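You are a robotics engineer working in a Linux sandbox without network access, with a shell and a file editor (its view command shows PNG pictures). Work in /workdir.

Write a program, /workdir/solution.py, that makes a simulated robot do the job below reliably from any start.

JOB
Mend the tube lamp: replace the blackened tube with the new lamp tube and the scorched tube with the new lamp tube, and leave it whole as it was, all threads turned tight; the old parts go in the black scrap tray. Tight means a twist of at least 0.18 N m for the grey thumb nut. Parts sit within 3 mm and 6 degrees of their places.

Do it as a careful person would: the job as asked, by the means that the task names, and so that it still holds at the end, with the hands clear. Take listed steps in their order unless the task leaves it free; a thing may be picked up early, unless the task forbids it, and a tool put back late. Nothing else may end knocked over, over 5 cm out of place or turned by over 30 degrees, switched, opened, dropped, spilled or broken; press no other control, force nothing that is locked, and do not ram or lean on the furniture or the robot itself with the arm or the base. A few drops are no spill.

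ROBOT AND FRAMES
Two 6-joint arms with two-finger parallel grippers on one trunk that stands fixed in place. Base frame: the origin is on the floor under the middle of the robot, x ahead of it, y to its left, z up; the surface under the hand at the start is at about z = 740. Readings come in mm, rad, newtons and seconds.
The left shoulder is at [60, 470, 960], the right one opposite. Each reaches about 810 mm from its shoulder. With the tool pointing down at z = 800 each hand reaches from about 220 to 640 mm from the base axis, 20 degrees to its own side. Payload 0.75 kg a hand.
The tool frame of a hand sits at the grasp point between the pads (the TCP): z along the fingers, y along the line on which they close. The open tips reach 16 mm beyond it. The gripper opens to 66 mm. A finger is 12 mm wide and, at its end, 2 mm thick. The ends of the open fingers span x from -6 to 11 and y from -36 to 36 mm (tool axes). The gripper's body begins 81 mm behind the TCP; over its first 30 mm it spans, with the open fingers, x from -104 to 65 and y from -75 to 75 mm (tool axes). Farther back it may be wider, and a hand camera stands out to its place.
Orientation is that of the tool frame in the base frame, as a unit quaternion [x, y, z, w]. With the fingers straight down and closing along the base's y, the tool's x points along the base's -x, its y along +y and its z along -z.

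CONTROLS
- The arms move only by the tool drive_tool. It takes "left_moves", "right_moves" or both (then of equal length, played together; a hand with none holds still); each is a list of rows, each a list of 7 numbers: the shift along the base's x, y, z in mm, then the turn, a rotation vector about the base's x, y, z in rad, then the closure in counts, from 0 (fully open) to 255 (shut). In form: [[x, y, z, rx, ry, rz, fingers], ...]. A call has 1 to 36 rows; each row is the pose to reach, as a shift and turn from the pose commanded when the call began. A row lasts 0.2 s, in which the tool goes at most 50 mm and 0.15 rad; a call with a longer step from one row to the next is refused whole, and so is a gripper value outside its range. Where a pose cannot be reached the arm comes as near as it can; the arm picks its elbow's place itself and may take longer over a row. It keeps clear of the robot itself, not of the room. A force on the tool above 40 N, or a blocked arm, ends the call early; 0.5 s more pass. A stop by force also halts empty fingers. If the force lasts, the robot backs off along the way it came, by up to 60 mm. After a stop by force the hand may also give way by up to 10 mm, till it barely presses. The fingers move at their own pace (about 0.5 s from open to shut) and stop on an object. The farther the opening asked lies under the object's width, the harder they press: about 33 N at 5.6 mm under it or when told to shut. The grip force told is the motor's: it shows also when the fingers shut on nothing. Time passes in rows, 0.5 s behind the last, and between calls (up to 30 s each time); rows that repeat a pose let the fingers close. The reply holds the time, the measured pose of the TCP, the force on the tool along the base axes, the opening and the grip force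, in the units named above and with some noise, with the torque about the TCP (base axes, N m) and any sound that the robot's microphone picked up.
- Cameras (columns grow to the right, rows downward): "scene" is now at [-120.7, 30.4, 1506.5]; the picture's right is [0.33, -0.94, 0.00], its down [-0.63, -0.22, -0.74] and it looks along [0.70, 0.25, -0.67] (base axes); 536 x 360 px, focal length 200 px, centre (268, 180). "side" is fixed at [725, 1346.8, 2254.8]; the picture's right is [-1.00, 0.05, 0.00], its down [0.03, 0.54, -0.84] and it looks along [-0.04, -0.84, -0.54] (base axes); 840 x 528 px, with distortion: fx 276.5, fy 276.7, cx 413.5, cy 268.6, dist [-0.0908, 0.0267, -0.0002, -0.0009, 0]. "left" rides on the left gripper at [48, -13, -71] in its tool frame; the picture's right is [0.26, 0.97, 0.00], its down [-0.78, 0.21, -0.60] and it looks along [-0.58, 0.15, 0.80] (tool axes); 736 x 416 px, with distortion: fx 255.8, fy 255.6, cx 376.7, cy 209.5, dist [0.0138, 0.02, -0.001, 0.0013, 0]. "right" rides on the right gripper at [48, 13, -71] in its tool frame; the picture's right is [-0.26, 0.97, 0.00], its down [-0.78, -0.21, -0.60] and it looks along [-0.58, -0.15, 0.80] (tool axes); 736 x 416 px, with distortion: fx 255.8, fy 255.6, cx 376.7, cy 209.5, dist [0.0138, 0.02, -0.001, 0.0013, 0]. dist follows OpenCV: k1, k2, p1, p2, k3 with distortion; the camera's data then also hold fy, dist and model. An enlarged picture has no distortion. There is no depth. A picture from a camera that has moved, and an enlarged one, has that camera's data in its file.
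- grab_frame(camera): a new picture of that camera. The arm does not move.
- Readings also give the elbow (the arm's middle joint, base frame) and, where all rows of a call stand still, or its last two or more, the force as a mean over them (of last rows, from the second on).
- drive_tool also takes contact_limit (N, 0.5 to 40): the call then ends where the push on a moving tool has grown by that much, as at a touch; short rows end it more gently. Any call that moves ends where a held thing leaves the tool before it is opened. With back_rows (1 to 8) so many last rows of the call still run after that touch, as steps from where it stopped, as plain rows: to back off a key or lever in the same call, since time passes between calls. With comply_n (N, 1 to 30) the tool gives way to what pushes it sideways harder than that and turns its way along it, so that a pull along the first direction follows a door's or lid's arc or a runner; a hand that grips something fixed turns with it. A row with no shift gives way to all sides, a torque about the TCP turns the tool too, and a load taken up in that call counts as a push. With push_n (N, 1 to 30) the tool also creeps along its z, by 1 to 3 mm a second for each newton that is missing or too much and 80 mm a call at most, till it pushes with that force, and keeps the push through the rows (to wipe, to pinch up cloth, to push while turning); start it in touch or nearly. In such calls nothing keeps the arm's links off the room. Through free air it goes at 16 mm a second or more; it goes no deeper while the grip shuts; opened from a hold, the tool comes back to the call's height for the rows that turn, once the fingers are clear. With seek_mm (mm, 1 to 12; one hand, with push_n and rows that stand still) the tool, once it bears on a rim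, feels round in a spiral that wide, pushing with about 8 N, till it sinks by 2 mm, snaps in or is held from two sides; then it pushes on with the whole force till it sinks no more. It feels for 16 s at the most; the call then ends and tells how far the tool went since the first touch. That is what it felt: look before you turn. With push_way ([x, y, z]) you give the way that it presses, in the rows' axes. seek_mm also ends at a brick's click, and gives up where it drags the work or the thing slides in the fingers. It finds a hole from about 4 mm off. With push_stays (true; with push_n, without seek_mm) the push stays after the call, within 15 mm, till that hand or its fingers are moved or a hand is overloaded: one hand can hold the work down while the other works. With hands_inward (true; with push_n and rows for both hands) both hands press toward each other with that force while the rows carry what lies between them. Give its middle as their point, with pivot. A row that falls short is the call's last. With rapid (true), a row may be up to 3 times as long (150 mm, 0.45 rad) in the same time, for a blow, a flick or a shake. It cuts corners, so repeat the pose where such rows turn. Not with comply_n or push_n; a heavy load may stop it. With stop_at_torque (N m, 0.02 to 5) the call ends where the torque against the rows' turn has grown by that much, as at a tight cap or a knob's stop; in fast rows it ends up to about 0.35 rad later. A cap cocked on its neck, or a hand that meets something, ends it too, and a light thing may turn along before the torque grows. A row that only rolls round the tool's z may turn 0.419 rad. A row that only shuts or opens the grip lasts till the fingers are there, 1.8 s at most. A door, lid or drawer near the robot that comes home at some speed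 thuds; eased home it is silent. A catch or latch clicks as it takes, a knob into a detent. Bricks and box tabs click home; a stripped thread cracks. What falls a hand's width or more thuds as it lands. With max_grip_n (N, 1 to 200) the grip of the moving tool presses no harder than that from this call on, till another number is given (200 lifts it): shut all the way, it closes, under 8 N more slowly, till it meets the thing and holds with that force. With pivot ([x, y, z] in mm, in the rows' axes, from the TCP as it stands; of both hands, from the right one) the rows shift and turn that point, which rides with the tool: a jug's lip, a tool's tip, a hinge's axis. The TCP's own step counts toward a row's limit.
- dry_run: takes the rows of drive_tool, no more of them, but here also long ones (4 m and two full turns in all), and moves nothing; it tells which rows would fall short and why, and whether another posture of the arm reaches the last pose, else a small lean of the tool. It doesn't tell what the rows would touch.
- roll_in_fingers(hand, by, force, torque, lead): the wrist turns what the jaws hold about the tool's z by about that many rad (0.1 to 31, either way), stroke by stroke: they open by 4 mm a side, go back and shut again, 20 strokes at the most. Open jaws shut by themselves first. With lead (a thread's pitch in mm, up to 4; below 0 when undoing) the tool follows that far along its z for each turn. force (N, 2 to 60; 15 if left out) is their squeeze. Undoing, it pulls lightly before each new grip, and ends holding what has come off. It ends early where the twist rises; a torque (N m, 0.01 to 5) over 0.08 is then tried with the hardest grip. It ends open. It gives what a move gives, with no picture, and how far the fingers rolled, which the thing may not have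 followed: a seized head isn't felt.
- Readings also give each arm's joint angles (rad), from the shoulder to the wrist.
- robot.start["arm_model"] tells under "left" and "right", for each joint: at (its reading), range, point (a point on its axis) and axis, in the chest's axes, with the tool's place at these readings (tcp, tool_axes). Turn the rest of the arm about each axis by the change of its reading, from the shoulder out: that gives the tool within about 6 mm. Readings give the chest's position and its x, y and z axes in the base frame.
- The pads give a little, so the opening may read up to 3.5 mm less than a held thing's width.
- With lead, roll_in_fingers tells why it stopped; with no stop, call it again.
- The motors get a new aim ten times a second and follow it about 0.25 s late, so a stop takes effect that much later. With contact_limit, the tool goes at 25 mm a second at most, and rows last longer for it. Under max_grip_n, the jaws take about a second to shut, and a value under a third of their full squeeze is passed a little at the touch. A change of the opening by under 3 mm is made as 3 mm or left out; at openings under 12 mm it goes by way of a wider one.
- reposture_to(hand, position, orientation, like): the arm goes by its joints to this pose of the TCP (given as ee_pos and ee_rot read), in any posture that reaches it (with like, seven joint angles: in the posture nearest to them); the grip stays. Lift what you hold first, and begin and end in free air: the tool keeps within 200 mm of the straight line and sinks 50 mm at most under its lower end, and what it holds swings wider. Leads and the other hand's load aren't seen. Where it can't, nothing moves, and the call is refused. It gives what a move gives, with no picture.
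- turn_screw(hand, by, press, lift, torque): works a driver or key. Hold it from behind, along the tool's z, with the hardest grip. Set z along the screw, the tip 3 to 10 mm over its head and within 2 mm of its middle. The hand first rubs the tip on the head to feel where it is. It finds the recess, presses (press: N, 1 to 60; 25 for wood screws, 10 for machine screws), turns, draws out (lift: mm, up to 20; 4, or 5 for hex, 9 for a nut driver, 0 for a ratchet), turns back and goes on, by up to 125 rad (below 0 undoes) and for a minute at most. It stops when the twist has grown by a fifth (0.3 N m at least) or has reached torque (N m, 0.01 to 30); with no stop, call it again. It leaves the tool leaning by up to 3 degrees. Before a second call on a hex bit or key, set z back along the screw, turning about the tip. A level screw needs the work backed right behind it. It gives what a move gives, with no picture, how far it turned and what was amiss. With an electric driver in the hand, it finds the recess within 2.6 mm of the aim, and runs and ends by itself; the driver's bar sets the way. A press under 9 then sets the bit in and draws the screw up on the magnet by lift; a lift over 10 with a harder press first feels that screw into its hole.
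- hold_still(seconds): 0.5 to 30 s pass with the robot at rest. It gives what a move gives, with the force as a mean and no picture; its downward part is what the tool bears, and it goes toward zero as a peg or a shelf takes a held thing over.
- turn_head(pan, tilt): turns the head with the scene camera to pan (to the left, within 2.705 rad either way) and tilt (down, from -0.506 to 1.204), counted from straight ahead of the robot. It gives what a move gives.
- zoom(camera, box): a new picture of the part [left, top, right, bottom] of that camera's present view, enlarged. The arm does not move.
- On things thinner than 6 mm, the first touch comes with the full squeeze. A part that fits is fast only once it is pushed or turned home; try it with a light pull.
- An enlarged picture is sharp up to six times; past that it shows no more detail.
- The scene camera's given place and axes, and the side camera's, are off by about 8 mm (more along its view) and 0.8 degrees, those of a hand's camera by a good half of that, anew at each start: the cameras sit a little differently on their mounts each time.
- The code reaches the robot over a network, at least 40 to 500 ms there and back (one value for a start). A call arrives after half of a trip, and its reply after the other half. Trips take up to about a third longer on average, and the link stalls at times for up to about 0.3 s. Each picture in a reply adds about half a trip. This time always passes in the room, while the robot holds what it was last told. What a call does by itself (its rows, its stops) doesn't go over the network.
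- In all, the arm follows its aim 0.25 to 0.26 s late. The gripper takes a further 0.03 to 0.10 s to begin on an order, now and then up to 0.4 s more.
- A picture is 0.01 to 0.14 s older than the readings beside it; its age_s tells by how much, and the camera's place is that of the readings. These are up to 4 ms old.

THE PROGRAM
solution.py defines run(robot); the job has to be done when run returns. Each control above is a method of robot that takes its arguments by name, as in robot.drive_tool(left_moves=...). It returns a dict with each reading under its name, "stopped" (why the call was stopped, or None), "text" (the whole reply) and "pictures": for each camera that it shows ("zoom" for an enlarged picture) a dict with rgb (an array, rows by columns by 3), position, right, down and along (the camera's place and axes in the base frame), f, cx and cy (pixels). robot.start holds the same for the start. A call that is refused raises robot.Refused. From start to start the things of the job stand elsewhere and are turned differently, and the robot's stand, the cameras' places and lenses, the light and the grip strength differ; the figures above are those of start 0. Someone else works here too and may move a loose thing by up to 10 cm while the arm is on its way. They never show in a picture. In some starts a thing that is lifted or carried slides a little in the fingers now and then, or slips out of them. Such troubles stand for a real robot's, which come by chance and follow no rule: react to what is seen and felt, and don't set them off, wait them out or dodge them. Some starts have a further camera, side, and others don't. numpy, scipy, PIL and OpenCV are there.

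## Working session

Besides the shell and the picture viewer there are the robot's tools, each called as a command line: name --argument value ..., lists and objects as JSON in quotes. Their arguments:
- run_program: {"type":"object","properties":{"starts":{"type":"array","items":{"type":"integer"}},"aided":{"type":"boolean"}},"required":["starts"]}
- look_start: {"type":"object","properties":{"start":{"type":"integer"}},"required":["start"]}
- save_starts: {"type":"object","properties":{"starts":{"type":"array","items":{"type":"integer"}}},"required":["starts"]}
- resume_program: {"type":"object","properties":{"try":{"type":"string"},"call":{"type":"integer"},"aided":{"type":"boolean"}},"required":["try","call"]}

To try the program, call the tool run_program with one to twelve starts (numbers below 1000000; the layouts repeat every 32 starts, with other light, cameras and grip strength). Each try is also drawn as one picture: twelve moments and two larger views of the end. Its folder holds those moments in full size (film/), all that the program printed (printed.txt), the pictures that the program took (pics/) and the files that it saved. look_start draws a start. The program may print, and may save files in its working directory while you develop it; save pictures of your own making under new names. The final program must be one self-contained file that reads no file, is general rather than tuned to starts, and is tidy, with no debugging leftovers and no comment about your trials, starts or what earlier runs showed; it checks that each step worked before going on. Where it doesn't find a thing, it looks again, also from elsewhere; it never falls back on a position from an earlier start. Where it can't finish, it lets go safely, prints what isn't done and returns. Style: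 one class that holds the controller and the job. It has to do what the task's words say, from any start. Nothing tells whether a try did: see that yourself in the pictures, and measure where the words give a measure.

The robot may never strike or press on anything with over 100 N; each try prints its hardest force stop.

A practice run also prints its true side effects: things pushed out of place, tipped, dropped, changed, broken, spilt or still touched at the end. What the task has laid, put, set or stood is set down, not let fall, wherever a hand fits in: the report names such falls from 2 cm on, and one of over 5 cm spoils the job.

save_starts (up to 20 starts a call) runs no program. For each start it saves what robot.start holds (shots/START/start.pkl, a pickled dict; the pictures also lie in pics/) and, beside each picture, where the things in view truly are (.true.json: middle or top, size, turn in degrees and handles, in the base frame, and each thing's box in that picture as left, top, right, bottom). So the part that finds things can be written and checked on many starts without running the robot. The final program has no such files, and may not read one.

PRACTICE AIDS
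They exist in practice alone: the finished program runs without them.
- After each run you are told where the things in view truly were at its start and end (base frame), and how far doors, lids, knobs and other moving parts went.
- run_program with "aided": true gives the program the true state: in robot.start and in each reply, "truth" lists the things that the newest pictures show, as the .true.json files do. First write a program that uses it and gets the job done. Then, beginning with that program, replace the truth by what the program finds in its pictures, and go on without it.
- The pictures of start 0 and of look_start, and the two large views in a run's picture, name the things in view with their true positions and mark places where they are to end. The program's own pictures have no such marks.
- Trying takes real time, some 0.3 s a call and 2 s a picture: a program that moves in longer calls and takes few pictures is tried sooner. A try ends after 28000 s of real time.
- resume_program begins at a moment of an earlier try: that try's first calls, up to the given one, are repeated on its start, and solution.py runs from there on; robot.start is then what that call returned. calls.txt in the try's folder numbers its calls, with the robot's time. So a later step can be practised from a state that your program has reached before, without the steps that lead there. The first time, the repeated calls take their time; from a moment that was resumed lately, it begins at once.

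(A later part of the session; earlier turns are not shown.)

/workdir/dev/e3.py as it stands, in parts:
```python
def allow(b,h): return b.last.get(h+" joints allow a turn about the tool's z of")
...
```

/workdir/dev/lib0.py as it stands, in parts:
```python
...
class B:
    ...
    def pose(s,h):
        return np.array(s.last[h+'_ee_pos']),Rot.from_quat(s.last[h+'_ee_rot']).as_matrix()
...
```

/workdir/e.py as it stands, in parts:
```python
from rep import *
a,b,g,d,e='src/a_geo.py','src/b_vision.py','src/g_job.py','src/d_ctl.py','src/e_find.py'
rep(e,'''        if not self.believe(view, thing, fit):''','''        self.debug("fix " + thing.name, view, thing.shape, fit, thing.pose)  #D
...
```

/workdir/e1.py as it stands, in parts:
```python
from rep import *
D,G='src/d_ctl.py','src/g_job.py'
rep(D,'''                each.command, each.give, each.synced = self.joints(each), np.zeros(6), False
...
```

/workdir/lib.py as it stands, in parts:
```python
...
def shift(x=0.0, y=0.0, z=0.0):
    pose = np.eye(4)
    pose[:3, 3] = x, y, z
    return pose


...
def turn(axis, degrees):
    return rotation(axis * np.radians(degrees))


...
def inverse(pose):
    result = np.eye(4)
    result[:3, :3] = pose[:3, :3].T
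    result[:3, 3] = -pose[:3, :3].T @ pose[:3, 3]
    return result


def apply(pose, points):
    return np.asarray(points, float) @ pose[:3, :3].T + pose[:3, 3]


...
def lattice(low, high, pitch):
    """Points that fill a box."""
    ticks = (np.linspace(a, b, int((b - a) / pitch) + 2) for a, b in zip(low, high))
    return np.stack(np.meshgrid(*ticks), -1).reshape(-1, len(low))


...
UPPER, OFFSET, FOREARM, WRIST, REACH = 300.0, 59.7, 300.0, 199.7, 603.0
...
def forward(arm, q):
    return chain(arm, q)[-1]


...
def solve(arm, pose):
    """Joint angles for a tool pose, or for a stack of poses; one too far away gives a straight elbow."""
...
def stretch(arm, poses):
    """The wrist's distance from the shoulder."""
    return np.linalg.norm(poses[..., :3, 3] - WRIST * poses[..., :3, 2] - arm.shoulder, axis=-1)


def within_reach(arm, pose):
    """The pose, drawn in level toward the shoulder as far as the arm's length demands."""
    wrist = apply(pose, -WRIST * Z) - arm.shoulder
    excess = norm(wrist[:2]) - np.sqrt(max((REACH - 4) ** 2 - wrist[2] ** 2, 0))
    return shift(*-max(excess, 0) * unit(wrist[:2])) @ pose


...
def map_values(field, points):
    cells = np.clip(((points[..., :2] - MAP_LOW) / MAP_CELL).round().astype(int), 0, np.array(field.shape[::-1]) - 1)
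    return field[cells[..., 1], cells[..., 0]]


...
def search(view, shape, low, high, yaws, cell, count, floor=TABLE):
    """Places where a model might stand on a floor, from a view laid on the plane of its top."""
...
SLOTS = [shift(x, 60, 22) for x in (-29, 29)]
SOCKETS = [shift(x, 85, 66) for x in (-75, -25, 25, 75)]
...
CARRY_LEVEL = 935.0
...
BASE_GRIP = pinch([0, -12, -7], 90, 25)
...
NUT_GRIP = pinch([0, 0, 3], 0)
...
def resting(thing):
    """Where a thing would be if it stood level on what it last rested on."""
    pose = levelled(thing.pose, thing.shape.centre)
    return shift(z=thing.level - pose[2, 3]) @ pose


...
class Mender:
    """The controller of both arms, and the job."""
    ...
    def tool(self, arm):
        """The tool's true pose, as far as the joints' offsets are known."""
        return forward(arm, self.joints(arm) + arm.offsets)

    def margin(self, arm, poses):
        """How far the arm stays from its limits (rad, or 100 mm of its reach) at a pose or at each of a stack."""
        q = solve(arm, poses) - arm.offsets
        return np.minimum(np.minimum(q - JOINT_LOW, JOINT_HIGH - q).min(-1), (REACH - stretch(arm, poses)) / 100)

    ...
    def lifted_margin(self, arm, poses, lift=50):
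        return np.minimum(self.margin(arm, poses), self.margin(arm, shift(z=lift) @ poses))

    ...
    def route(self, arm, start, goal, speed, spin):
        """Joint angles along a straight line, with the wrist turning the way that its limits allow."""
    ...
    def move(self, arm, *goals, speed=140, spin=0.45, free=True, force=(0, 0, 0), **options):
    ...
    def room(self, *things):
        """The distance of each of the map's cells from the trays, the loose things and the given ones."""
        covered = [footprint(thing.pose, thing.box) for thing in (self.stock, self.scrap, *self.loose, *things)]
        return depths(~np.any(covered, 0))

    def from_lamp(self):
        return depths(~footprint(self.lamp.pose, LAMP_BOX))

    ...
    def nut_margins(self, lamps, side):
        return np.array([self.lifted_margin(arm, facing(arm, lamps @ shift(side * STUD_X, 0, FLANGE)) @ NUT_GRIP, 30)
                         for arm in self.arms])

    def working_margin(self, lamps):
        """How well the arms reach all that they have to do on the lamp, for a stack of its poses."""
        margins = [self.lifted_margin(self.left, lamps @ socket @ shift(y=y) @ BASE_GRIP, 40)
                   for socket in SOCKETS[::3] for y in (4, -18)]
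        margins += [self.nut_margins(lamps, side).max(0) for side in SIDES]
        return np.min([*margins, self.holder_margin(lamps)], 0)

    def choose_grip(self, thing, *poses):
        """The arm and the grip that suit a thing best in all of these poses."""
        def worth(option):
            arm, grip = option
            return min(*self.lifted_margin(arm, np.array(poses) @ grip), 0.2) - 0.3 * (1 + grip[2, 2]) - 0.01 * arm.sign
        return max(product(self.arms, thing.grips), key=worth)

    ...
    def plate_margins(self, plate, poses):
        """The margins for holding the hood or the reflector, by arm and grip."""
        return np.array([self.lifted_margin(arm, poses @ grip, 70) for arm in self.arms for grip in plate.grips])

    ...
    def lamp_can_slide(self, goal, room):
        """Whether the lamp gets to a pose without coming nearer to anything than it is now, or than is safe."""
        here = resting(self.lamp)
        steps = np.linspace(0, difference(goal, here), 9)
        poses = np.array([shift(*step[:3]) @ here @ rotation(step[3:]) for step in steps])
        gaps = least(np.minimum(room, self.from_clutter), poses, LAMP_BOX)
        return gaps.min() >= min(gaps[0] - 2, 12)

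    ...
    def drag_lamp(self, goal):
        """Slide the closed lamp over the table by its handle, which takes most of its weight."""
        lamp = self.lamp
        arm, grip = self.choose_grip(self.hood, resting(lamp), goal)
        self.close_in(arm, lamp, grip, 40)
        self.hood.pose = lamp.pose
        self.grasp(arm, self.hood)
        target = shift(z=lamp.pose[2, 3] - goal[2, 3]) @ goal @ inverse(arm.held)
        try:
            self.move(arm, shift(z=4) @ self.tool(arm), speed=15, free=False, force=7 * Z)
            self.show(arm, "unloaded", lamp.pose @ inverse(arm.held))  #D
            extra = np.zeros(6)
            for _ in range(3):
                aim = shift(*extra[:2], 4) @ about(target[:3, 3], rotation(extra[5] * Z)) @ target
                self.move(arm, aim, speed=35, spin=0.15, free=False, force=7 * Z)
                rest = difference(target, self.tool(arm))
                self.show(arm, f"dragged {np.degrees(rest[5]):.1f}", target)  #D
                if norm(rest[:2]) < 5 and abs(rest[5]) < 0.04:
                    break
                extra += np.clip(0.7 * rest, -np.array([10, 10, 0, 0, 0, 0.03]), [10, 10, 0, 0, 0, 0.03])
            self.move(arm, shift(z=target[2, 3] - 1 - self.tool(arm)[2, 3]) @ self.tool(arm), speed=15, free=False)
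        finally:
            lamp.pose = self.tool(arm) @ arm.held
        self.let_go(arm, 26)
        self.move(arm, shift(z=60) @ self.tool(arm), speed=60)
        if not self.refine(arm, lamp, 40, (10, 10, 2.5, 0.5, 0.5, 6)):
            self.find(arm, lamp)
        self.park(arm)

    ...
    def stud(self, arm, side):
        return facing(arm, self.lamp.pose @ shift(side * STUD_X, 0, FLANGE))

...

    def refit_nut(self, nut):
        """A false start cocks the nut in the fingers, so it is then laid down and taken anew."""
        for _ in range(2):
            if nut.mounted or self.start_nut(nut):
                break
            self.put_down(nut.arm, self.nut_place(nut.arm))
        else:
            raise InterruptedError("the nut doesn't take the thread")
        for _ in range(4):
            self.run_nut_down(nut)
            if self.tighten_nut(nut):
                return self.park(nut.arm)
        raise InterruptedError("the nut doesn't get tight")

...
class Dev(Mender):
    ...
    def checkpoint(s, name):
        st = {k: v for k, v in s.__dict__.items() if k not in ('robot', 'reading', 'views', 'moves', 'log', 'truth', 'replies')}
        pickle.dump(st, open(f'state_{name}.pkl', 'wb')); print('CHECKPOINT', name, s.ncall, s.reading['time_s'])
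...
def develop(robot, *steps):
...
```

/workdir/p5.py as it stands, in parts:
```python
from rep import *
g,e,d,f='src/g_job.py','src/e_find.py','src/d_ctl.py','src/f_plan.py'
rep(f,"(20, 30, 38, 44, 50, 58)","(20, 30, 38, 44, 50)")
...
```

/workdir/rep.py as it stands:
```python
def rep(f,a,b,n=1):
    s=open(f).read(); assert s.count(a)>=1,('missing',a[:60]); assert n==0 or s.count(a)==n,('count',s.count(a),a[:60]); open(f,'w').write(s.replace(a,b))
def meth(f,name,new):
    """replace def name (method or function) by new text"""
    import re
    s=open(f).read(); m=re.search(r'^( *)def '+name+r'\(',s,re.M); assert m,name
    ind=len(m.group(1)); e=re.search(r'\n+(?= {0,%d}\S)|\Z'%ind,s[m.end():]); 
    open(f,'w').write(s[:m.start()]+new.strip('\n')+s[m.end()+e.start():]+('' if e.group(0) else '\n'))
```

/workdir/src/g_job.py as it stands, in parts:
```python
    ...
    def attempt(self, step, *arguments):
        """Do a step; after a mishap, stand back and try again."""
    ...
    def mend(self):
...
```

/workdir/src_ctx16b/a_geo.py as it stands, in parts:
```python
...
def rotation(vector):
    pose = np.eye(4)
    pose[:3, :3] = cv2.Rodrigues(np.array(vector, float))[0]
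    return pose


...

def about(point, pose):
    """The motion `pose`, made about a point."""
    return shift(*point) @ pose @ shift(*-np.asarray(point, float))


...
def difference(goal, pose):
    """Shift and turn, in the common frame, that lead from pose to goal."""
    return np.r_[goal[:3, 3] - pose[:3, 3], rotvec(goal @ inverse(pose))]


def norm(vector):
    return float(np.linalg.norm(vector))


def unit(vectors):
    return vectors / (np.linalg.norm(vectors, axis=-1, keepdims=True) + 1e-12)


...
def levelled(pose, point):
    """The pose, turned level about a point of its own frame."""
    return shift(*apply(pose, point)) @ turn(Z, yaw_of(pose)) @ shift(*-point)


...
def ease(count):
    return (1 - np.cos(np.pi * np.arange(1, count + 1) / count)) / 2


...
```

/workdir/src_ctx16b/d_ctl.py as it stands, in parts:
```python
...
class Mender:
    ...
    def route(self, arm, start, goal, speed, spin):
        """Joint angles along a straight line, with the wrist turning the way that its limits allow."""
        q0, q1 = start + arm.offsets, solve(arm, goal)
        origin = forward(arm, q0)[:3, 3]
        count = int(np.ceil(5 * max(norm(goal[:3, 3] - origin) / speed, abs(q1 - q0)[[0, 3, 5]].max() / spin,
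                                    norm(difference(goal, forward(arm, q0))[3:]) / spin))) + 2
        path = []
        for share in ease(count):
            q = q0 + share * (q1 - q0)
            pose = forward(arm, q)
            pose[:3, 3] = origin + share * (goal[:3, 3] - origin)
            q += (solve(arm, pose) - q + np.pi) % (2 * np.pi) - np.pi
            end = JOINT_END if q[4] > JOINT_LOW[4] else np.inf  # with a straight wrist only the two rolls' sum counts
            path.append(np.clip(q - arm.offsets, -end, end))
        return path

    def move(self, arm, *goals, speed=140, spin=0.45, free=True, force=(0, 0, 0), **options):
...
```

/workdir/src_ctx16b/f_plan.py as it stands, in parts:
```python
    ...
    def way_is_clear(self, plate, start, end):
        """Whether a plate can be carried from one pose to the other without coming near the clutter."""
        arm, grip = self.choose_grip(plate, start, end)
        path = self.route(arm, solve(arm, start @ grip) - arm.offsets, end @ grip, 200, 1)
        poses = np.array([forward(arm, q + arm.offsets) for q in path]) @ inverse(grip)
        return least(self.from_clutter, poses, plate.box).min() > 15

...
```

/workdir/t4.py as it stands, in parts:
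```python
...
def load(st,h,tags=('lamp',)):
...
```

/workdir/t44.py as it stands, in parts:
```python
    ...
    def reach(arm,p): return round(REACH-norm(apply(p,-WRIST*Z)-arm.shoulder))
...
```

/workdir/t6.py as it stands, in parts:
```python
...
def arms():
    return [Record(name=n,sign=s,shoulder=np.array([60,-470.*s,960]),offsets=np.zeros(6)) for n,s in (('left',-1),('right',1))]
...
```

```bash
cd /workdir && cat > t101.py <<'E'
from lib import *
import pickle,glob,re
np.set_printoptions(precision=1,suppress=True,linewidth=200)
rows=[]
for f in glob.glob('runs/0[56][2357]_start*/state_arrange_bench.pkl'):
    s=int(re.search(r'start(\d+)',f).group(1))
    m=Mender.__new__(Mender); m.__dict__.update(pickle.load(open(f,'rb')))
    out='%2d %s'%(s%32,f[5:17])
    for plate in (m.hood,m.reflector):
        place=plate.place if plate.place is not None else m.hood.place@shift(z=52)
        arm,grip=m.choose_grip(plate,resting(m.lamp),place)
        a,b=shift(z=60)@resting(m.lamp)@grip, shift(z=35)@place@grip
        raised=[within_reach(arm, shift(z=max(CARRY_LEVEL - pose[2, 3], 0)) @ pose) for pose in (a,b)]
        path=m.route(arm,solve(arm,raised[0])-arm.offsets,raised[1],140,.45)
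        P=np.array([forward(arm,q+arm.offsets)@inverse(grip) for q in path])
        pts=np.array([apply(p,lattice(plate.box[0],(*plate.box[1][:2],plate.box[0][2]+1),15)) for p in P])
        over=map_values(m.from_lamp(),pts)<0
        out+=' | %s %s lean %2.0f turn %4.0f tilt %4.1f low %3.0f over lamp %3.0f mg %.2f'%(plate.name[:4],arm.name[0],np.degrees(np.arccos(-grip[2,2])),np.degrees(path[-1][5]-path[0][5]),np.degrees(np.arccos(P[:,2,2].min())),pts[...,2].min()-740,pts[over][:,2].min()-740,m.lifted_margin(arm,place@grip))
    rows.append(out+' wm %.2f'%m.working_margin(resting(m.lamp)))
print('\n'.join(sorted(rows)))
E
./py t101.py
```

```text
 0 057_start288 | hood l lean  0 turn   60 tilt  0.0 low 148 over lamp 148 mg 0.54 | refl l lean 20 turn  213 tilt 25.6 low  97 over lamp  98 mg 0.28 wm 0.16
 1 057_start289 | hood r lean 30 turn  -41 tilt  0.8 low 146 over lamp 146 mg 0.14 | refl r lean 30 turn   41 tilt  1.5 low 142 over lamp 142 mg 0.27 wm 0.09
 2 055_start258 | hood l lean 30 turn  -75 tilt  6.6 low 132 over lamp 132 mg 0.20 | refl l lean 20 turn  -81 tilt  4.7 low 138 over lamp 138 mg 0.18 wm 0.02
 2 057_start258 | hood l lean 30 turn  -75 tilt  6.6 low 132 over lamp 132 mg 0.20 | refl l lean 20 turn  -81 tilt  4.7 low 138 over lamp 138 mg 0.18 wm 0.02
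 2 062_start322 | hood l lean 30 turn  -75 tilt  6.6 low 132 over lamp 132 mg 0.20 | refl l lean 20 turn  -81 tilt  4.7 low 138 over lamp 138 mg 0.18 wm 0.03
 3 055_start259 | hood r lean 30 turn   72 tilt  5.7 low 134 over lamp 135 mg 0.14 | refl l lean  0 turn -115 tilt  0.0 low 147 over lamp 148 mg 0.45 wm 0.18
 3 062_start323 | hood r lean 30 turn   70 tilt  5.5 low 134 over lamp 135 mg 0.10 | refl l lean  0 turn  -82 tilt  0.0 low 147 over lamp 147 mg 0.36 wm 0.17
 4 057_start292 | hood l lean  0 turn -117 tilt  0.0 low 148 over lamp 148 mg 0.49 | refl l lean 30 turn -177 tilt 29.1 low  91 over lamp 112 mg 0.21 wm 0.11
 4 065_start388 | hood l lean  0 turn   61 tilt  0.0 low 148 over lamp 148 mg 0.49 | refl l lean  0 turn   61 tilt  0.0 low 147 over lamp 147 mg 0.53 wm 0.11
 5 057_start293 | hood l lean  0 turn   65 tilt  0.0 low 148 over lamp 148 mg 0.33 | refl l lean  0 turn   65 tilt  0.0 low 147 over lamp 147 mg 0.36 wm 0.13
 5 062_start325 | hood l lean  0 turn   73 tilt  0.0 low 148 over lamp 148 mg 0.43 | refl l lean  0 turn   73 tilt  0.0 low 147 over lamp 147 mg 0.47 wm 0.06
 6 055_start262 | hood l lean  0 turn -111 tilt  0.0 low 148 over lamp 148 mg 0.56 | refl r lean 30 turn   79 tilt  6.4 low 132 over lamp 133 mg 0.10 wm 0.24
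 6 062_start326 | hood l lean  0 turn   64 tilt  0.0 low 148 over lamp 148 mg 0.58 | refl r lean 30 turn   79 tilt  6.5 low 132 over lamp 133 mg 0.09 wm 0.27
 7 057_start295 | hood l lean  0 turn   63 tilt  0.0 low 148 over lamp 148 mg 0.29 | refl l lean 30 turn   91 tilt  8.4 low 129 over lamp 129 mg 0.22 wm 0.12
 7 065_start391 | hood l lean  0 turn -115 tilt  0.0 low 148 over lamp 148 mg 0.37 | refl r lean 10 turn  138 tilt  6.2 low 134 over lamp 134 mg 0.52 wm 0.12
 8 057_start296 | hood l lean  0 turn -122 tilt  0.0 low 148 over lamp 148 mg 0.53 | refl r lean 20 turn  -63 tilt  2.1 low 141 over lamp 141 mg 0.25 wm 0.27
 9 057_start297 | hood l lean  0 turn   57 tilt  0.0 low 148 over lamp 148 mg 0.51 | refl l lean  0 turn   57 tilt  0.0 low 147 over lamp 147 mg 0.57 wm 0.05
10 055_start202 | hood r lean 30 turn   87 tilt  7.5 low 130 over lamp 132 mg 0.30 | refl r lean 30 turn   17 tilt  0.2 low 145 over lamp 145 mg 0.28 wm 0.24
10 062_start330 | hood r lean 30 turn   84 tilt  6.9 low 131 over lamp 133 mg 0.29 | refl r lean 30 turn   13 tilt  0.2 low 145 over lamp 145 mg 0.28 wm 0.21
11 055_start203 | hood l lean 30 turn  166 tilt 26.0 low  89 over lamp  89 mg 0.10 | refl l lean 30 turn  166 tilt 26.0 low  96 over lamp  96 mg 0.13 wm 0.23
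11 057_start203 | hood l lean 30 turn  -44 tilt  1.9 low 143 over lamp 146 mg 0.10 | refl l lean 30 turn  -45 tilt  1.9 low 142 over lamp 144 mg 0.13 wm 0.23
11 062_start331 | hood l lean 30 turn  -44 tilt  1.9 low 143 over lamp 146 mg 0.09 | refl l lean 30 turn  -45 tilt  1.9 low 142 over lamp 144 mg 0.13 wm 0.23
11 065_start395 | hood l lean 30 turn  166 tilt 26.1 low  89 over lamp  89 mg 0.09 | refl l lean 30 turn  167 tilt 26.1 low  96 over lamp  96 mg 0.13 wm 0.23
12 057_start300 | hood l lean  0 turn  -36 tilt  0.0 low 148 over lamp 148 mg 0.43 | refl l lean  0 turn  -36 tilt  0.0 low 147 over lamp 147 mg 0.46 wm 0.16
13 065_start397 | hood l lean 20 turn  -85 tilt  5.4 low 136 over lamp 143 mg 0.12 | refl l lean 20 turn  -85 tilt  5.4 low 137 over lamp 141 mg 0.15 wm 0.22
14 065_start398 | hood l lean  0 turn -119 tilt  0.0 low 148 over lamp 148 mg 0.47 | refl l lean  0 turn -119 tilt  0.0 low 147 over lamp 147 mg 0.51 wm 0.10
15 065_start399 | hood l lean  0 turn   66 tilt  0.0 low 148 over lamp 148 mg 0.55 | refl r lean 30 turn   -3 tilt  0.0 low 145 over lamp 145 mg 0.12 wm 0.14
16 065_start400 | hood l lean  0 turn  103 tilt  0.0 low 148 over lamp 148 mg 0.35 | refl l lean  0 turn  103 tilt  0.0 low 147 over lamp 147 mg 0.42 wm 0.15
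17 057_start305 | hood r lean 30 turn  -56 tilt  3.5 low 139 over lamp 139 mg 0.21 | refl r lean 30 turn -109 tilt 13.1 low 119 over lamp 119 mg 0.32 wm 0.07
17 062_start337 | hood r lean 30 turn  -66 tilt  4.7 low 136 over lamp 137 mg 0.26 | refl l lean  0 turn   64 tilt  0.0 low 147 over lamp 147 mg 0.44 wm 0.11
18 055_start210 | hood r lean 30 turn  -45 tilt  1.8 low 143 over lamp 143 mg 0.36 | refl l lean  0 turn   60 tilt  0.0 low 147 over lamp 147 mg 0.57 wm 0.09
18 055_start274 | hood r lean 30 turn  -51 tilt  2.7 low 141 over lamp 141 mg 0.29 | refl l lean  0 turn   61 tilt  0.0 low 147 over lamp 147 mg 0.57 wm 0.16
18 062_start338 | hood r lean 30 turn   92 tilt  9.0 low 126 over lamp 132 mg 0.08 | refl l lean  0 turn   63 tilt  0.0 low 147 over lamp 147 mg 0.55 wm 0.17
19 065_start403 | hood l lean  0 turn  -34 tilt  0.0 low 148 over lamp 148 mg 0.27 | refl r lean 30 turn  -70 tilt  5.5 low 134 over lamp 135 mg 0.11 wm 0.08
20 055_start276 | hood l lean  0 turn   49 tilt  0.0 low 148 over lamp 148 mg 0.33 | refl l lean  0 turn   49 tilt  0.0 low 147 over lamp 147 mg 0.41 wm 0.05
21 055_start213 | hood r lean 30 turn  113 tilt 13.5 low 115 over lamp 122 mg 0.09 | refl r lean 30 turn   -4 tilt  0.0 low 145 over lamp 145 mg 0.28 wm 0.21
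21 062_start341 | hood r lean 30 turn  -60 tilt  4.0 low 138 over lamp 138 mg 0.24 | refl r lean 30 turn  103 tilt  8.6 low 128 over lamp 128 mg 0.36 wm 0.15
23 055_start279 | hood r lean 30 turn  -29 tilt  0.7 low 146 over lamp 146 mg 0.27 | refl l lean  0 turn  -11 tilt  0.0 low 147 over lamp 147 mg 0.23 wm 0.29
23 062_start343 | hood r lean 30 turn  -29 tilt  0.8 low 145 over lamp 146 mg 0.27 | refl l lean  0 turn  -10 tilt  0.0 low 148 over lamp 148 mg 0.23 wm 0.27
24 055_start280 | hood l lean 30 turn   60 tilt  2.4 low 141 over lamp 146 mg 0.09 | refl l lean 30 turn   61 tilt  2.4 low 140 over lamp 143 mg 0.12 wm 0.13
24 062_start344 | hood l lean 30 turn   60 tilt  2.4 low 141 over lamp 146 mg 0.09 | refl r lean 30 turn   96 tilt  9.9 low 125 over lamp 128 mg 0.13 wm 0.13
26 065_start410 | hood r lean 30 turn  -38 tilt  1.8 low 143 over lamp 143 mg 0.09 | refl l lean  0 turn -112 tilt  0.0 low 147 over lamp 147 mg 0.54 wm 0.05
27 065_start411 | hood l lean  0 turn   64 tilt  0.0 low 148 over lamp 148 mg 0.31 | refl r lean 30 turn    1 tilt  0.0 low 145 over lamp 145 mg 0.17 wm 0.16
28 055_start284 | hood r lean 30 turn -105 tilt 12.3 low 119 over lamp 119 mg 0.34 | refl l lean 30 turn    2 tilt  1.4 low 142 over lamp 143 mg 0.08 wm 0.15
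28 062_start348 | hood r lean 30 turn  107 tilt  9.6 low 124 over lamp 124 mg 0.47 | refl r lean 30 turn  -47 tilt  2.7 low 140 over lamp 140 mg 0.08 wm 0.10
29 065_start413 | hood l lean 30 turn -154 tilt 23.1 low  95 over lamp  95 mg 0.11 | refl l lean 30 turn -154 tilt 23.1 low 101 over lamp 101 mg 0.15 wm -0.01
30 065_start414 | hood l lean  0 turn -113 tilt  0.0 low 148 over lamp 148 mg 0.47 | refl l lean 10 turn  -32 tilt  0.3 low 147 over lamp 147 mg 0.12 wm 0.10
31 057_start319 | hood r lean 20 turn -114 tilt  9.0 low 126 over lamp 126 mg 0.54 | refl r lean 20 turn  118 tilt  9.5 low 127 over lamp 132 mg 0.32 wm 0.10
```

```bash
cd /workdir && grep -h -B6 -A3 'Trying again' runs/065_start413/out.txt runs/065_start414/out.txt | grep -v '^      [gl]' | cut -c1-210; for s in 388 391; do grep CHECKPOINT runs/065_start$s/out.txt | awk '{printf "%s %s; ",$2,$4}'; echo; done; grep -c 'on stud' runs/065_start*/out.txt | sed 's/runs.065_start//;s/.out.txt//' | tr '\n' ' '; echo; grep -c 'started' runs/065_start*/out.txt | sed 's/runs.065_start//;s/.out.txt//' | tr '\n' ' '; echo;  grep -c 'backed' runs/065_start*/out.txt | sed 's/runs.065_start//;s/.out.txt//' | tr '\n' ' '; echo; grep -c 'entering' runs/065_start*/out.txt | sed 's/runs.065_start//;s/.out.txt//' | tr '\n' ' '
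```

```text
  [574] l fix hood share 0.98 sup 100 sc 70 cov 0.41 sp 0.9 moved [-0.5  0.4 -0.3] [ 0.  -0.   0.2]
  [576] l fix hood share 0.93 sup 81 sc 55 cov 0.35 sp 1.2 moved [ 0.4 -0.2  0.5] [ 0.2  0.2 -0.3]
[578] l closed in t=1125 p=[ 0.8  0.8 -0.4] F=[ 4.6 -7.2 -3.9] Tz=0.04 w=39.2 f=0.1
[579] l grasped hood t=1126 p=[  4.4  -0.4 136.8] F=[ 4.2 -8.3  0.5] Tz=0.09 w=17.4 f=32.8
  [581] l held hood share 0.91 sup 58 sc 40 cov 0.25 sp 1.0 moved [-0.1  0.2 -0.6] [-0.1  0.1  0.1]
    <582> heard: thud stopped in row 7 (left hand): the held thing left the tool; the commanded pose is now the measured one
Trying again: the hood slipped out of the fingers
  [597] l fix lamp share 0.94 sup 246 sc 162 cov 0.45 sp 0.2 moved [-0.   0.3  0. ] [ 0.1 -0.   0.1]
  [601] l fix hood share 0.99 sup 107 sc 78 cov 0.48 sp 0.7 moved [   2.2   -4.2 -145.4] [-0.   0.4  1.8]
  [603] l fix hood share 0.96 sup 108 sc 76 cov 0.45 sp 1.1 moved [-0.3  0.1  0.3] [-0.2 -0.1  0.3]
--
[797] r done up 1.79 twist 0.02 t=1549 p=[-0.7 -0.3 21. ] F=[ 9.8 11.3 -1.9] Tz=0.05 w=24.8 f=9.7
  [800] r refine lamp share 0.89 sup 41 sc 27 cov 0.11 sp 1.1 moved [-0.1 -0.5 -0.1] [ 0.  -0.   0.1]
[805] r done up 0.86 twist 0.02 t=1565 p=[-0.3 -0.5 20.2] F=[ 4.8  5.7 -5.7] Tz=0.02 w=24.8 f=9.4
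  [808] r refine lamp share 0.87 sup 40 sc 26 cov 0.11 sp 1.1 moved [ 0.   0.4 -0.2] [ 0. -0.  0.]
[812] r done up -0.07 twist 0.01 t=1580 p=[ 2.   3.7 20.1] F=[ 8.9 10.8 -3.7] Tz=0.04 w=15.0 f=8.6
    <813> stopped in row 4 (right hand): the held thing left the tool; the commanded pose is now the measured one
Trying again: the right arm was stopped
  [829] r fix lamp share 0.95 sup 190 sc 129 cov 0.55 sp 0.2 moved [12.1 -3.7  0.4] [-0.5 -0.1 -0.9]
  [831] r fix lamp share 0.95 sup 187 sc 123 cov 0.51 sp 0.2 moved [-0.4 -0.1 -0.2] [ 0.1 -0.1  0. ]
  [833] r fix lamp share 0.90 sup 159 sc 101 cov 0.44 sp 0.2 moved [-0.   0.3 -0.2] [ 0.2 -0.  -0.1]
survey 109.8; arrange_bench 154.0; nuts 430.5; open_up 514.6; black 786.3; scorc 1021.4; change_tubes 1028.4; reflector 1091.4; hood 1159.7; close_up 1589.5; put_lamp_home 1624.0; 
survey 123.2; arrange_bench 174.3; nuts 478.4; open_up 588.6; black 896.5; scorc 1175.7; change_tubes 1182.2; reflector 1263.1; hood 1342.6; close_up 2000.0; put_lamp_home 2045.4; 
388:3 391:2 395:7 397:2 398:2 399:2 400:6 403:2 410:2 411:2 413:5 414:7 
388:2 391:2 395:5 397:2 398:2 399:2 400:2 403:2 410:2 411:2 413:2 414:2 
388:0 391:0 395:6 397:0 398:0 399:0 400:0 403:1 410:0 411:0 413:1 414:0 
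388:6 391:8 395:4 397:4 398:4 399:4 400:4 403:6 410:4 411:4 413:6 414:4 
```

```bash
cd /workdir && cat rep.py | head -20; python3 - <<'E'
from rep import rep
rep('src/d_ctl.py','''        """Joint angles along a straight line, with the wrist turning the way that its limits allow."""
        q0, q1 = start + arm.offsets, solve(arm, goal)
        origin = forward(arm, q0)[:3, 3]
        count = int(np.ceil(5 * max(norm(goal[:3, 3] - origin) / speed, abs(q1 - q0)[[0, 3, 5]].max() / spin,
                                    norm(difference(goal, forward(arm, q0))[3:]) / spin))) + 2
        path = []
        for share in ease(count):
            q = q0 + share * (q1 - q0)
            pose = forward(arm, q)
            pose[:3, 3] = origin + share * (goal[:3, 3] - origin)
''','''        """Joint angles along a straight line, with the wrist turning the way that its limits allow.

        A carried thing that hangs about alike at both ends is kept from tilting in between."""
        q0, q1 = start + arm.offsets, solve(arm, goal)
        origin = forward(arm, q0)
        step, up = difference(goal, origin), origin[2, :3]
        count = int(np.ceil(5 * max(norm(step[:3]) / speed, norm(step[3:]) / spin, *abs(q1 - q0)[[0, 3, 5]] / spin)))
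        path = []
        for share in ease(count + 2):
            q = q0 + share * (q1 - q0)
            pose = forward(arm, q)
            if arm.thing and goal[2, :3] @ up > 0.9:
                pose = aligning(pose[:3, :3] @ up, Z + share * (goal[:3, :3] @ up - Z)) @ pose
            pose[:3, 3] = origin[:3, 3] + share * step[:3]
''')
rep('src/a_geo.py','''def about(point, pose):''','''def aligning(way, goal):
    """The least turn that takes one direction into another."""
    axis = np.cross(way, goal)
    return rotation(unit(axis) * np.arctan2(norm(axis), way @ goal))


def about(point, pose):''')
rep('src/f_plan.py','''        poses = np.array([forward(arm, q + arm.offsets) for q in path]) @ inverse(grip)
''','''        poses = np.array([levelled(forward(arm, q + arm.offsets) @ inverse(grip), grip[:3, 3]) for q in path])
''')
E
./mk.sh dev/all.py
sed -e 's/        path=m.route/        arm.thing=plate; path=m.route/' -e "s/m.lifted_margin(arm,place@grip))/m.margin(arm,P@grip).min())+' dq %.2f'%abs(np.diff(path,axis=0)).max()/" t101.py > t102.py; ./py t102.py | awk '{print $1,$2,$5,$7,$9,"tilt",$11,$13,"mg",$18,$20,"|",$23,$25,$27,"tilt",$29,$31,"mg",$36,$38}'
```

```text
def rep(f,a,b,n=1):
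    s=open(f).read(); assert s.count(a)>=1,('missing',a[:60]); assert n==0 or s.count(a)==n,('count',s.count(a),a[:60]); open(f,'w').write(s.replace(a,b))
def meth(f,name,new):
    """replace def name (method or function) by new text"""
    import re
    s=open(f).read(); m=re.search(r'^( *)def '+name+r'\(',s,re.M); assert m,name
    ind=len(m.group(1)); e=re.search(r'\n+(?= {0,%d}\S)|\Z'%ind,s[m.end():]); 
    open(f,'w').write(s[:m.start()]+new.strip('\n')+s[m.end()+e.start():]+('' if e.group(0) else '\n'))
0 057_start288 l 0 60 tilt 0.0 148 mg 0.48 0.08 | l 20 213 tilt 0.0 148 mg 0.02 0.13
1 057_start289 r 30 -41 tilt 0.0 146 mg 0.23 0.17 | r 30 41 tilt 0.0 145 mg 0.22 0.09
2 055_start258 l 30 -75 tilt 0.0 146 mg 0.25 0.10 | l 20 -81 tilt 0.0 148 mg 0.08 0.11
2 057_start258 l 30 -75 tilt 0.0 146 mg 0.25 0.10 | l 20 -81 tilt 0.0 148 mg 0.08 0.11
2 062_start322 l 30 -75 tilt 0.0 146 mg 0.25 0.10 | l 20 -81 tilt 0.0 148 mg 0.08 0.11
3 055_start259 r 30 72 tilt 0.0 146 mg 0.14 0.11 | l 0 -115 tilt 0.0 147 mg 0.28 0.13
3 062_start323 r 30 70 tilt 0.0 146 mg 0.06 0.11 | l 0 -82 tilt 0.0 147 mg 0.27 0.12
4 057_start292 l 0 -117 tilt 0.0 148 mg 0.55 0.13 | l 30 -177 tilt 0.0 145 mg 0.15 0.22
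4 065_start388 l 0 61 tilt 0.0 148 mg 0.53 0.08 | l 0 61 tilt 0.0 147 mg 0.53 0.08
5 057_start293 l 0 65 tilt 0.0 148 mg 0.32 0.08 | l 0 65 tilt 0.0 147 mg 0.32 0.08
5 062_start325 l 0 73 tilt 0.0 148 mg 0.31 0.09 | l 0 73 tilt 0.0 147 mg 0.31 0.09
6 055_start262 l 0 -111 tilt 0.0 148 mg 0.53 0.13 | r 30 79 tilt 0.0 145 mg 0.04 0.12
6 062_start326 l 0 64 tilt 0.0 148 mg 0.60 0.08 | r 30 79 tilt 0.0 145 mg 0.04 0.12
7 057_start295 l 0 63 tilt 0.0 148 mg 0.19 0.09 | l 30 91 tilt 0.0 145 mg 0.33 0.12
7 065_start391 l 0 -115 tilt 0.0 148 mg 0.20 0.13 | r 10 138 tilt 0.0 146 mg 0.24 0.13
8 057_start296 l 0 -122 tilt 0.0 148 mg 0.60 0.13 | r 20 -63 tilt 0.0 146 mg 0.35 0.14
9 057_start297 l 0 57 tilt 0.0 148 mg 0.65 0.08 | l 0 57 tilt 0.0 147 mg 0.65 0.08
10 055_start202 r 30 87 tilt 0.0 146 mg 0.46 0.13 | r 30 17 tilt 0.0 145 mg 0.44 0.07
10 062_start330 r 30 84 tilt 0.0 146 mg 0.29 0.12 | r 30 13 tilt 0.0 145 mg 0.30 0.08
11 055_start203 l 30 166 tilt 0.0 146 mg 0.07 0.19 | l 30 167 tilt 0.0 145 mg 0.07 0.19
11 057_start203 l 30 -44 tilt 0.0 146 mg 0.07 0.12 | l 30 -45 tilt 0.0 145 mg 0.07 0.12
11 062_start331 l 30 -44 tilt 0.0 146 mg 0.07 0.12 | l 30 -45 tilt 0.0 145 mg 0.07 0.12
11 065_start395 l 30 167 tilt 0.0 146 mg 0.07 0.19 | l 30 167 tilt 0.0 145 mg 0.07 0.19
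12 057_start300 l 0 -36 tilt 0.0 148 mg 0.38 0.08 | l 0 -36 tilt 0.0 147 mg 0.38 0.08
13 065_start397 l 20 -85 tilt 0.0 149 mg 0.04 0.12 | l 20 -85 tilt 0.0 148 mg 0.04 0.12
14 065_start398 l 0 -119 tilt 0.0 148 mg 0.66 0.13 | l 0 -119 tilt 0.0 147 mg 0.66 0.13
15 065_start399 l 0 66 tilt 0.0 148 mg 0.66 0.09 | r 30 -3 tilt 0.0 145 mg 0.05 0.09
16 065_start400 l 0 103 tilt 0.0 148 mg 0.78 0.10 | l 0 103 tilt 0.0 147 mg 0.78 0.10
17 057_start305 r 30 -55 tilt 0.0 146 mg 0.22 0.09 | r 30 -109 tilt 0.0 145 mg 0.22 0.13
17 062_start337 r 30 -66 tilt 0.0 146 mg 0.19 0.11 | l 0 64 tilt 0.0 147 mg 0.57 0.09
18 055_start210 r 30 -45 tilt 0.0 146 mg 0.21 0.09 | l 0 60 tilt 0.0 147 mg 0.80 0.08
18 055_start274 r 30 -51 tilt 0.0 146 mg 0.27 0.08 | l 0 61 tilt 0.0 147 mg 0.80 0.08
18 062_start338 r 30 92 tilt 0.0 146 mg 0.04 0.12 | l 0 63 tilt 0.0 147 mg 0.73 0.08
19 065_start403 l 0 -34 tilt 0.0 148 mg 0.25 0.07 | r 30 -70 tilt 0.0 145 mg 0.06 0.14
20 055_start276 l 0 49 tilt 0.0 148 mg 0.77 0.07 | l 0 49 tilt 0.0 147 mg 0.77 0.07
21 055_start213 r 30 113 tilt 0.0 146 mg 0.06 0.14 | r 30 -4 tilt 0.0 145 mg 0.34 0.07
21 062_start341 r 30 -60 tilt 0.0 146 mg 0.10 0.10 | r 30 103 tilt 0.0 145 mg 0.10 0.15
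23 055_start279 r 30 -29 tilt 0.0 146 mg 0.12 0.09 | l 0 -11 tilt 0.0 147 mg 0.16 0.07
23 062_start343 r 30 -29 tilt 0.0 146 mg 0.10 0.10 | l 0 -10 tilt 0.0 148 mg 0.16 0.07
24 055_start280 l 30 60 tilt 0.0 146 mg 0.05 0.16 | l 30 61 tilt 0.0 145 mg 0.05 0.16
24 062_start344 l 30 60 tilt 0.0 146 mg 0.05 0.16 | r 30 96 tilt 0.0 145 mg 0.05 0.13
26 065_start410 r 30 -38 tilt 0.0 146 mg 0.04 0.09 | l 0 -112 tilt 0.0 147 mg 0.24 0.13
27 065_start411 l 0 64 tilt 0.0 148 mg 0.36 0.09 | r 30 1 tilt 0.0 145 mg 0.07 0.09
28 055_start284 r 30 -105 tilt 0.0 146 mg 0.15 0.12 | l 30 2 tilt 0.0 145 mg 0.04 0.20
28 062_start348 r 30 107 tilt 0.0 146 mg 0.18 0.16 | r 30 -47 tilt 0.0 145 mg 0.04 0.09
29 065_start413 l 30 -154 tilt 0.0 146 mg 0.10 0.16 | l 30 -154 tilt 0.0 145 mg 0.10 0.16
30 065_start414 l 0 -113 tilt 0.0 148 mg 0.53 0.12 | l 10 -32 tilt 0.0 148 mg 0.04 0.11
31 057_start319 r 20 -114 tilt 0.0 147 mg 0.32 0.13 | r 20 118 tilt 0.0 146 mg 0.33 0.11
```

```bash
cd /workdir && cat > t103.py <<'E'
from lib import *
import pickle,glob,re
rng=np.random.default_rng(0); res=[]
for f in glob.glob('runs/0[56][2357]_start*/state_arrange_bench.pkl'):
    m=Mender.__new__(Mender); m.__dict__.update(pickle.load(open(f,'rb')))
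    cases=[]
    for plate in (m.hood,m.reflector):
        for _ in range(6):
            place=plate.place if plate.place is not None else m.hood.place@shift(z=52)
            place=shift(*rng.uniform(-70,70,2))@place@turn(Z,rng.uniform(-30,30))
            arm,grip=m.choose_grip(plate,resting(m.lamp),place)
            if m.lifted_margin(arm,place@grip)>0: cases.append((plate.name,arm,shift(z=45)@place@grip,shift(z=55)@resting(m.lamp)@grip))
    for slot in SLOTS:
        for k in (0,3): cases.append(('tube',m.left,shift(z=145)@m.stock.pose@slot@BASE_GRIP,m.lamp.pose@SOCKETS[k]@shift(0,-18,70)@BASE_GRIP))
    for name,arm,a,b in cases:
        raised=[within_reach(arm, shift(z=max(CARRY_LEVEL - pose[2, 3], 0)) @ pose) for pose in (a,b)]
        r=[]
        for arm.thing in (None,m.hood):
            path=np.array(m.route(arm,solve(arm,raised[0])-arm.offsets,raised[1],140,.45))
            P=np.array([forward(arm,q+arm.offsets) for q in path])
            r+=[m.margin(arm,P).min(),abs(np.diff(path,axis=0)).max(),path[:,4].min()]
        res.append((r[3]-min(r[0],0),name,f[5:17],np.round(r,2)))
print(len(res))
for r in sorted(res,key=lambda r:r[0])[:10]: print(r)
for r in sorted(res,key=lambda r:-r[3][4])[:6]: print(r)
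E
./py t103.py
```

```text
682
(np.float64(-0.21805896015137183), 'hood', '055_start213', array([ 0. ,  0.1,  1.3, -0.2,  0.2,  1.4]))
(np.float64(-0.21805896015137183), 'hood', '055_start213', array([ 0. ,  0.1,  1.3, -0.2,  0.2,  1.4]))
(np.float64(-0.21621149089107236), 'reflector', '065_start395', array([ 0.1,  0.1,  1.5, -0.2,  0.3,  1.5]))
(np.float64(-0.21514297304226118), 'reflector', '057_start292', array([ 0.2,  0.1,  1.2, -0.2,  0.1,  1.2]))
(np.float64(-0.21110863251275458), 'hood', '055_start203', array([ 0.2,  0.1,  1.3, -0.2,  0.3,  1.3]))
(np.float64(-0.21110863251275458), 'hood', '055_start203', array([ 0.4,  0.1,  1.2, -0.2,  0.2,  1.2]))
(np.float64(-0.21110863251275458), 'hood', '055_start203', array([ 0.2,  0.1,  1.4, -0.2,  0.2,  1.4]))
(np.float64(-0.21066929138932533), 'reflector', '057_start295', array([ 0.3,  0.1,  1.2, -0.2,  0.2,  1.2]))
(np.float64(-0.20913298413413572), 'reflector', '065_start413', array([ 0.1,  0.1,  1.4, -0.2,  0.2,  1.4]))
(np.float64(-0.1680641216572782), 'reflector', '065_start413', array([ 0.3,  0.1,  1.3, -0.2,  0.2,  1.3]))
(np.float64(-0.21621149089107236), 'reflector', '065_start395', array([ 0.1,  0.1,  1.5, -0.2,  0.3,  1.5]))
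(np.float64(-0.21110863251275458), 'hood', '055_start203', array([ 0.2,  0.1,  1.3, -0.2,  0.3,  1.3]))
(np.float64(0.04000000000000114), 'reflector', '057_start288', array([0. , 0.1, 1.4, 0. , 0.2, 0.7]))
(np.float64(-0.21110863251275458), 'hood', '055_start203', array([ 0.4,  0.1,  1.2, -0.2,  0.2,  1.2]))
(np.float64(0.280309730670084), 'reflector', '065_start395', array([0.3, 0.1, 1.3, 0.3, 0.2, 0.7]))
(np.float64(0.1435187342471295), 'reflector', '057_start292', array([0.1, 0.1, 1.2, 0.1, 0.2, 0.7]))
```

```bash
cd /workdir && python3 - <<'E'
from rep import rep
rep('src/d_ctl.py','''            if arm.thing and goal[2, :3] @ up > 0.9:
                pose = aligning(pose[:3, :3] @ up, Z + share * (goal[:3, :3] @ up - Z)) @ pose
            pose[:3, 3] = origin[:3, 3] + share * step[:3]
''','''            pose[:3, 3] = origin[:3, 3] + share * step[:3]
            if arm.thing and norm(step[3:]) > 0.5 and goal[2, :3] @ up > 0.9:
                pose = within_reach(arm, pose @ aligning(up + share * (goal[2, :3] - up), pose[2, :3]))
''')
rep('src/d_ctl.py','A carried thing that hangs about alike at both ends is kept from tilting in between.','A carried thing that is mainly turned about the vertical is kept from tilting on the way.')
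E
./mk.sh dev/all.py; sed -i 's/^rng=/np.set_printoptions(precision=2); rng=/' t103.py; ./py t103.py | cut -c1-140; ./py t102.py | awk '{print $11,$13,$29,$31}' | sort | uniq -c
```

```text
682
(np.float64(-0.0035042331409442795), 'hood', '055_start284', array([-0.02,  0.13,  1.15, -0.02,  0.12,  1.15]))
(np.float64(-0.00212695679244268), 'reflector', '057_start305', array([-0.03,  0.13,  1.06, -0.03,  0.12,  1.06]))
(np.float64(-0.0020751372077558727), 'reflector', '057_start305', array([-0.01,  0.13,  1.06, -0.01,  0.12,  1.06]))
(np.float64(0.039999999999997725), 'hood', '055_start213', array([0.04, 0.13, 1.34, 0.04, 0.14, 1.36]))
(np.float64(0.039999999999997725), 'reflector', '065_start395', array([0.11, 0.13, 1.46, 0.04, 0.14, 1.46]))
(np.float64(0.039999999999997725), 'reflector', '057_start295', array([0.34, 0.13, 1.17, 0.04, 0.15, 1.24]))
(np.float64(0.03999999999999886), 'hood', '055_start213', array([0.04, 0.13, 1.31, 0.04, 0.14, 1.35]))
(np.float64(0.03999999999999886), 'hood', '055_start203', array([0.16, 0.13, 1.27, 0.04, 0.14, 1.27]))
(np.float64(0.03999999999999886), 'hood', '055_start203', array([0.38, 0.13, 1.24, 0.04, 0.14, 1.24]))
(np.float64(0.03999999999999886), 'hood', '055_start203', array([0.21, 0.13, 1.37, 0.04, 0.14, 1.37]))
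(np.float64(0.04000000000000114), 'reflector', '057_start288', array([0.04, 0.14, 1.4 , 0.04, 0.23, 0.7 ]))
(np.float64(0.280309730670084), 'reflector', '065_start395', array([0.27, 0.13, 1.27, 0.28, 0.21, 0.69]))
(np.float64(0.1435187342471295), 'reflector', '057_start292', array([0.14, 0.15, 1.17, 0.14, 0.21, 0.67]))
(np.float64(0.049515390742295724), 'reflector', '057_start292', array([0.04, 0.15, 1.27, 0.05, 0.21, 0.71]))
(np.float64(0.1105222135074132), 'reflector', '055_start203', array([0.1 , 0.13, 1.34, 0.11, 0.2 , 0.72]))
(np.float64(0.06919788664060775), 'hood', '065_start413', array([0.06, 0.13, 1.3 , 0.07, 0.2 , 0.74]))
      6 0.0 146 0.0 145
      3 0.0 146 0.0 147
      3 0.0 146 0.0 148
      1 0.0 146 1.4 142
      1 0.0 146 2.7 140
      1 0.0 147 0.0 146
      6 0.0 148 0.0 145
      1 0.0 148 0.0 146
      8 0.0 148 0.0 147
      1 0.0 148 0.0 148
      1 0.0 148 0.3 147
      1 0.0 148 2.1 141
      1 0.0 148 5.5 134
      1 0.0 149 0.0 148
      1 0.7 146 0.0 147
      1 0.8 145 0.0 148
      1 0.8 146 0.0 145
      2 1.8 143 0.0 147
      2 1.9 143 1.9 142
      1 2.4 141 0.0 145
      1 2.4 141 2.4 140
      1 2.7 141 0.0 147
      1 3.5 139 0.0 145
      1 4.0 138 0.0 145
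      1 4.7 136 0.0 147
```

```bash
cd /workdir && python3 - <<'E'
from rep import rep
rep('src/d_ctl.py','''if arm.thing and norm(step[3:]) > 0.5 and goal''','''if arm.thing and abs(q1 - q0)[5] > 0.3 and goal''')
E
./mk.sh dev/all.py; ./py t103.py | cut -c1-140 | head -5; ./py t102.py | awk '{print $11,$29}' | sort | uniq -c; grep -n 'nut.arm\|\.arm\b' src/g_job.py | wc -l
```

```text
682
(np.float64(-0.0035042331409442795), 'hood', '055_start284', array([-0.02,  0.13,  1.15, -0.02,  0.12,  1.15]))
(np.float64(-0.00212695679244268), 'reflector', '057_start305', array([-0.03,  0.13,  1.06, -0.03,  0.12,  1.06]))
(np.float64(-0.0020751372077558727), 'reflector', '057_start305', array([-0.01,  0.13,  1.06, -0.01,  0.12,  1.06]))
(np.float64(0.039999999999997725), 'hood', '055_start213', array([0.04, 0.13, 1.34, 0.04, 0.14, 1.36]))
     45 0.0 0.0
      2 0.0 0.2
      1 0.0 1.4
22
```

```bash
cd /workdir && python3 - <<'E'
from rep import rep
f='src/g_job.py'
rep(f,'''        """Slide the closed lamp over the table by its handle, which takes most of its weight."""
        lamp = self.lamp
''','''        """Slide the lamp over the table by its hood's handle, which takes most of its weight if the nuts are on."""
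        lamp, up = self.lamp, Z * all(nut.mounted for nut in self.nuts)
''')
rep(f,'self.move(arm, shift(z=4) @ self.tool(arm), speed=15, free=False, force=7 * Z)','self.move(arm, shift(*4 * up) @ self.tool(arm), speed=15, free=False, force=7 * up)')
rep(f,'aim = shift(*extra[:2], 4) @ about','aim = shift(*extra[:3] + 4 * up) @ about')
rep(f,'speed=35, spin=0.15, free=False, force=7 * Z)','speed=35, spin=0.15, free=False, force=7 * up)')
rep(f,'''    def refit_nut(self, nut):
        """A false start cocks the nut in the fingers, so it is then laid down and taken anew."""
''','''    def fetch_stud(self, nut):
        """Pull the lamp nearer if a nut's stud has got out of its arm's reach."""
        for _ in range(3):
            margin = self.nut_margins(resting(self.lamp), nut.side)[self.arms.index(nut.arm)]
            print(f"stud margin {margin:.2f}")  #D
            if margin > -0.04:
                return
            self.drag_lamp(shift(*(100 * margin - 10) * self.stud(nut.arm, nut.side)[:3, 0]) @ resting(self.lamp))
        raise InterruptedError("the stud is out of reach")

    def refit_nut(self, nut):
        """A false start cocks the nut in the fingers, so it is then laid down and taken anew."""
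        self.fetch_stud(nut)
''')
E
cat > t104.py <<'E'
from lib import *
import pickle
m=Mender.__new__(Mender); m.__dict__.update(pickle.load(open('runs/065_start395/state_hood.pkl','rb')))
n=m.nuts[0]
for d in range(-60,61,10):
    print(d,m.nut_margins(shift(*d*m.stud(n.arm,n.side)[:3,0])@resting(m.lamp),n.side).round(2))
print(m.arms.index(m.right))
E
./mk.sh dev/all.py; ./py t104.py
```

```text
-60 [ 0.3 -2.2]
-50 [ 0.2 -2.2]
-40 [ 0.1 -2.2]
-30 [ 0.  -2.2]
-20 [-0.2 -2.2]
-10 [-0.2 -2.2]
0 [-0.3 -2.3]
10 [-0.4 -2.3]
20 [-0.5 -2.3]
30 [-0.6 -2.3]
40 [-0.7 -2.3]
50 [-0.8 -2.4]
60 [-0.9 -2.4]
1
```

```bash
cd /workdir && python3 - <<'E'
from rep import rep, meth
f='src/g_job.py'
meth(f,'fetch_stud','''    def fetch_stud(self, nut):
        """Pull the lamp nearer if a nut's stud has got out of its arm's reach."""
        for _ in range(3):
            stud = self.stud(nut.arm, nut.side)
            excess = stretch(nut.arm, shift(z=15) @ stud @ NUT_GRIP) - REACH
            print(f"stud excess {excess:.1f}")  #D
            if excess < 1:
                return
            self.drag_lamp(shift(*-(excess + 18) * stud[:3, 0]) @ resting(self.lamp))
        raise InterruptedError("the stud is out of reach")
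''')
E
cat > dev/x92.py <<'E'
def close_up(s):
    for plate in (s.reflector, s.hood):
        s.attempt(s.refit_plate, plate)
        s.checkpoint(plate.name)
    nut = max(s.nuts, key=lambda n: stretch(n.arm, s.stud(n.arm, n.side) @ NUT_GRIP))
    stud = s.stud(nut.arm, nut.side)
    push = REACH + 16 - stretch(nut.arm, shift(z=15) @ stud @ NUT_GRIP)
    goal = shift(*push * stud[:3, 0]) @ resting(s.lamp)
    ok = push < 45 and s.lamp_can_slide(goal, s.room()) and s.plate_margins(s.hood, goal).max() > 0.05
    print('INJECT', round(push), ok)
    if ok:
        s.attempt(s.drag_lamp, goal)
    for nut in s.nuts:
        s.attempt(s.refit_nut, nut)
Dev.close_up = close_up
def run(robot):
    develop(robot, lambda m: m.mend())
E
./mk.sh dev/x92.py; cp -r src src_ctx17a
```

```text
(no output)
```

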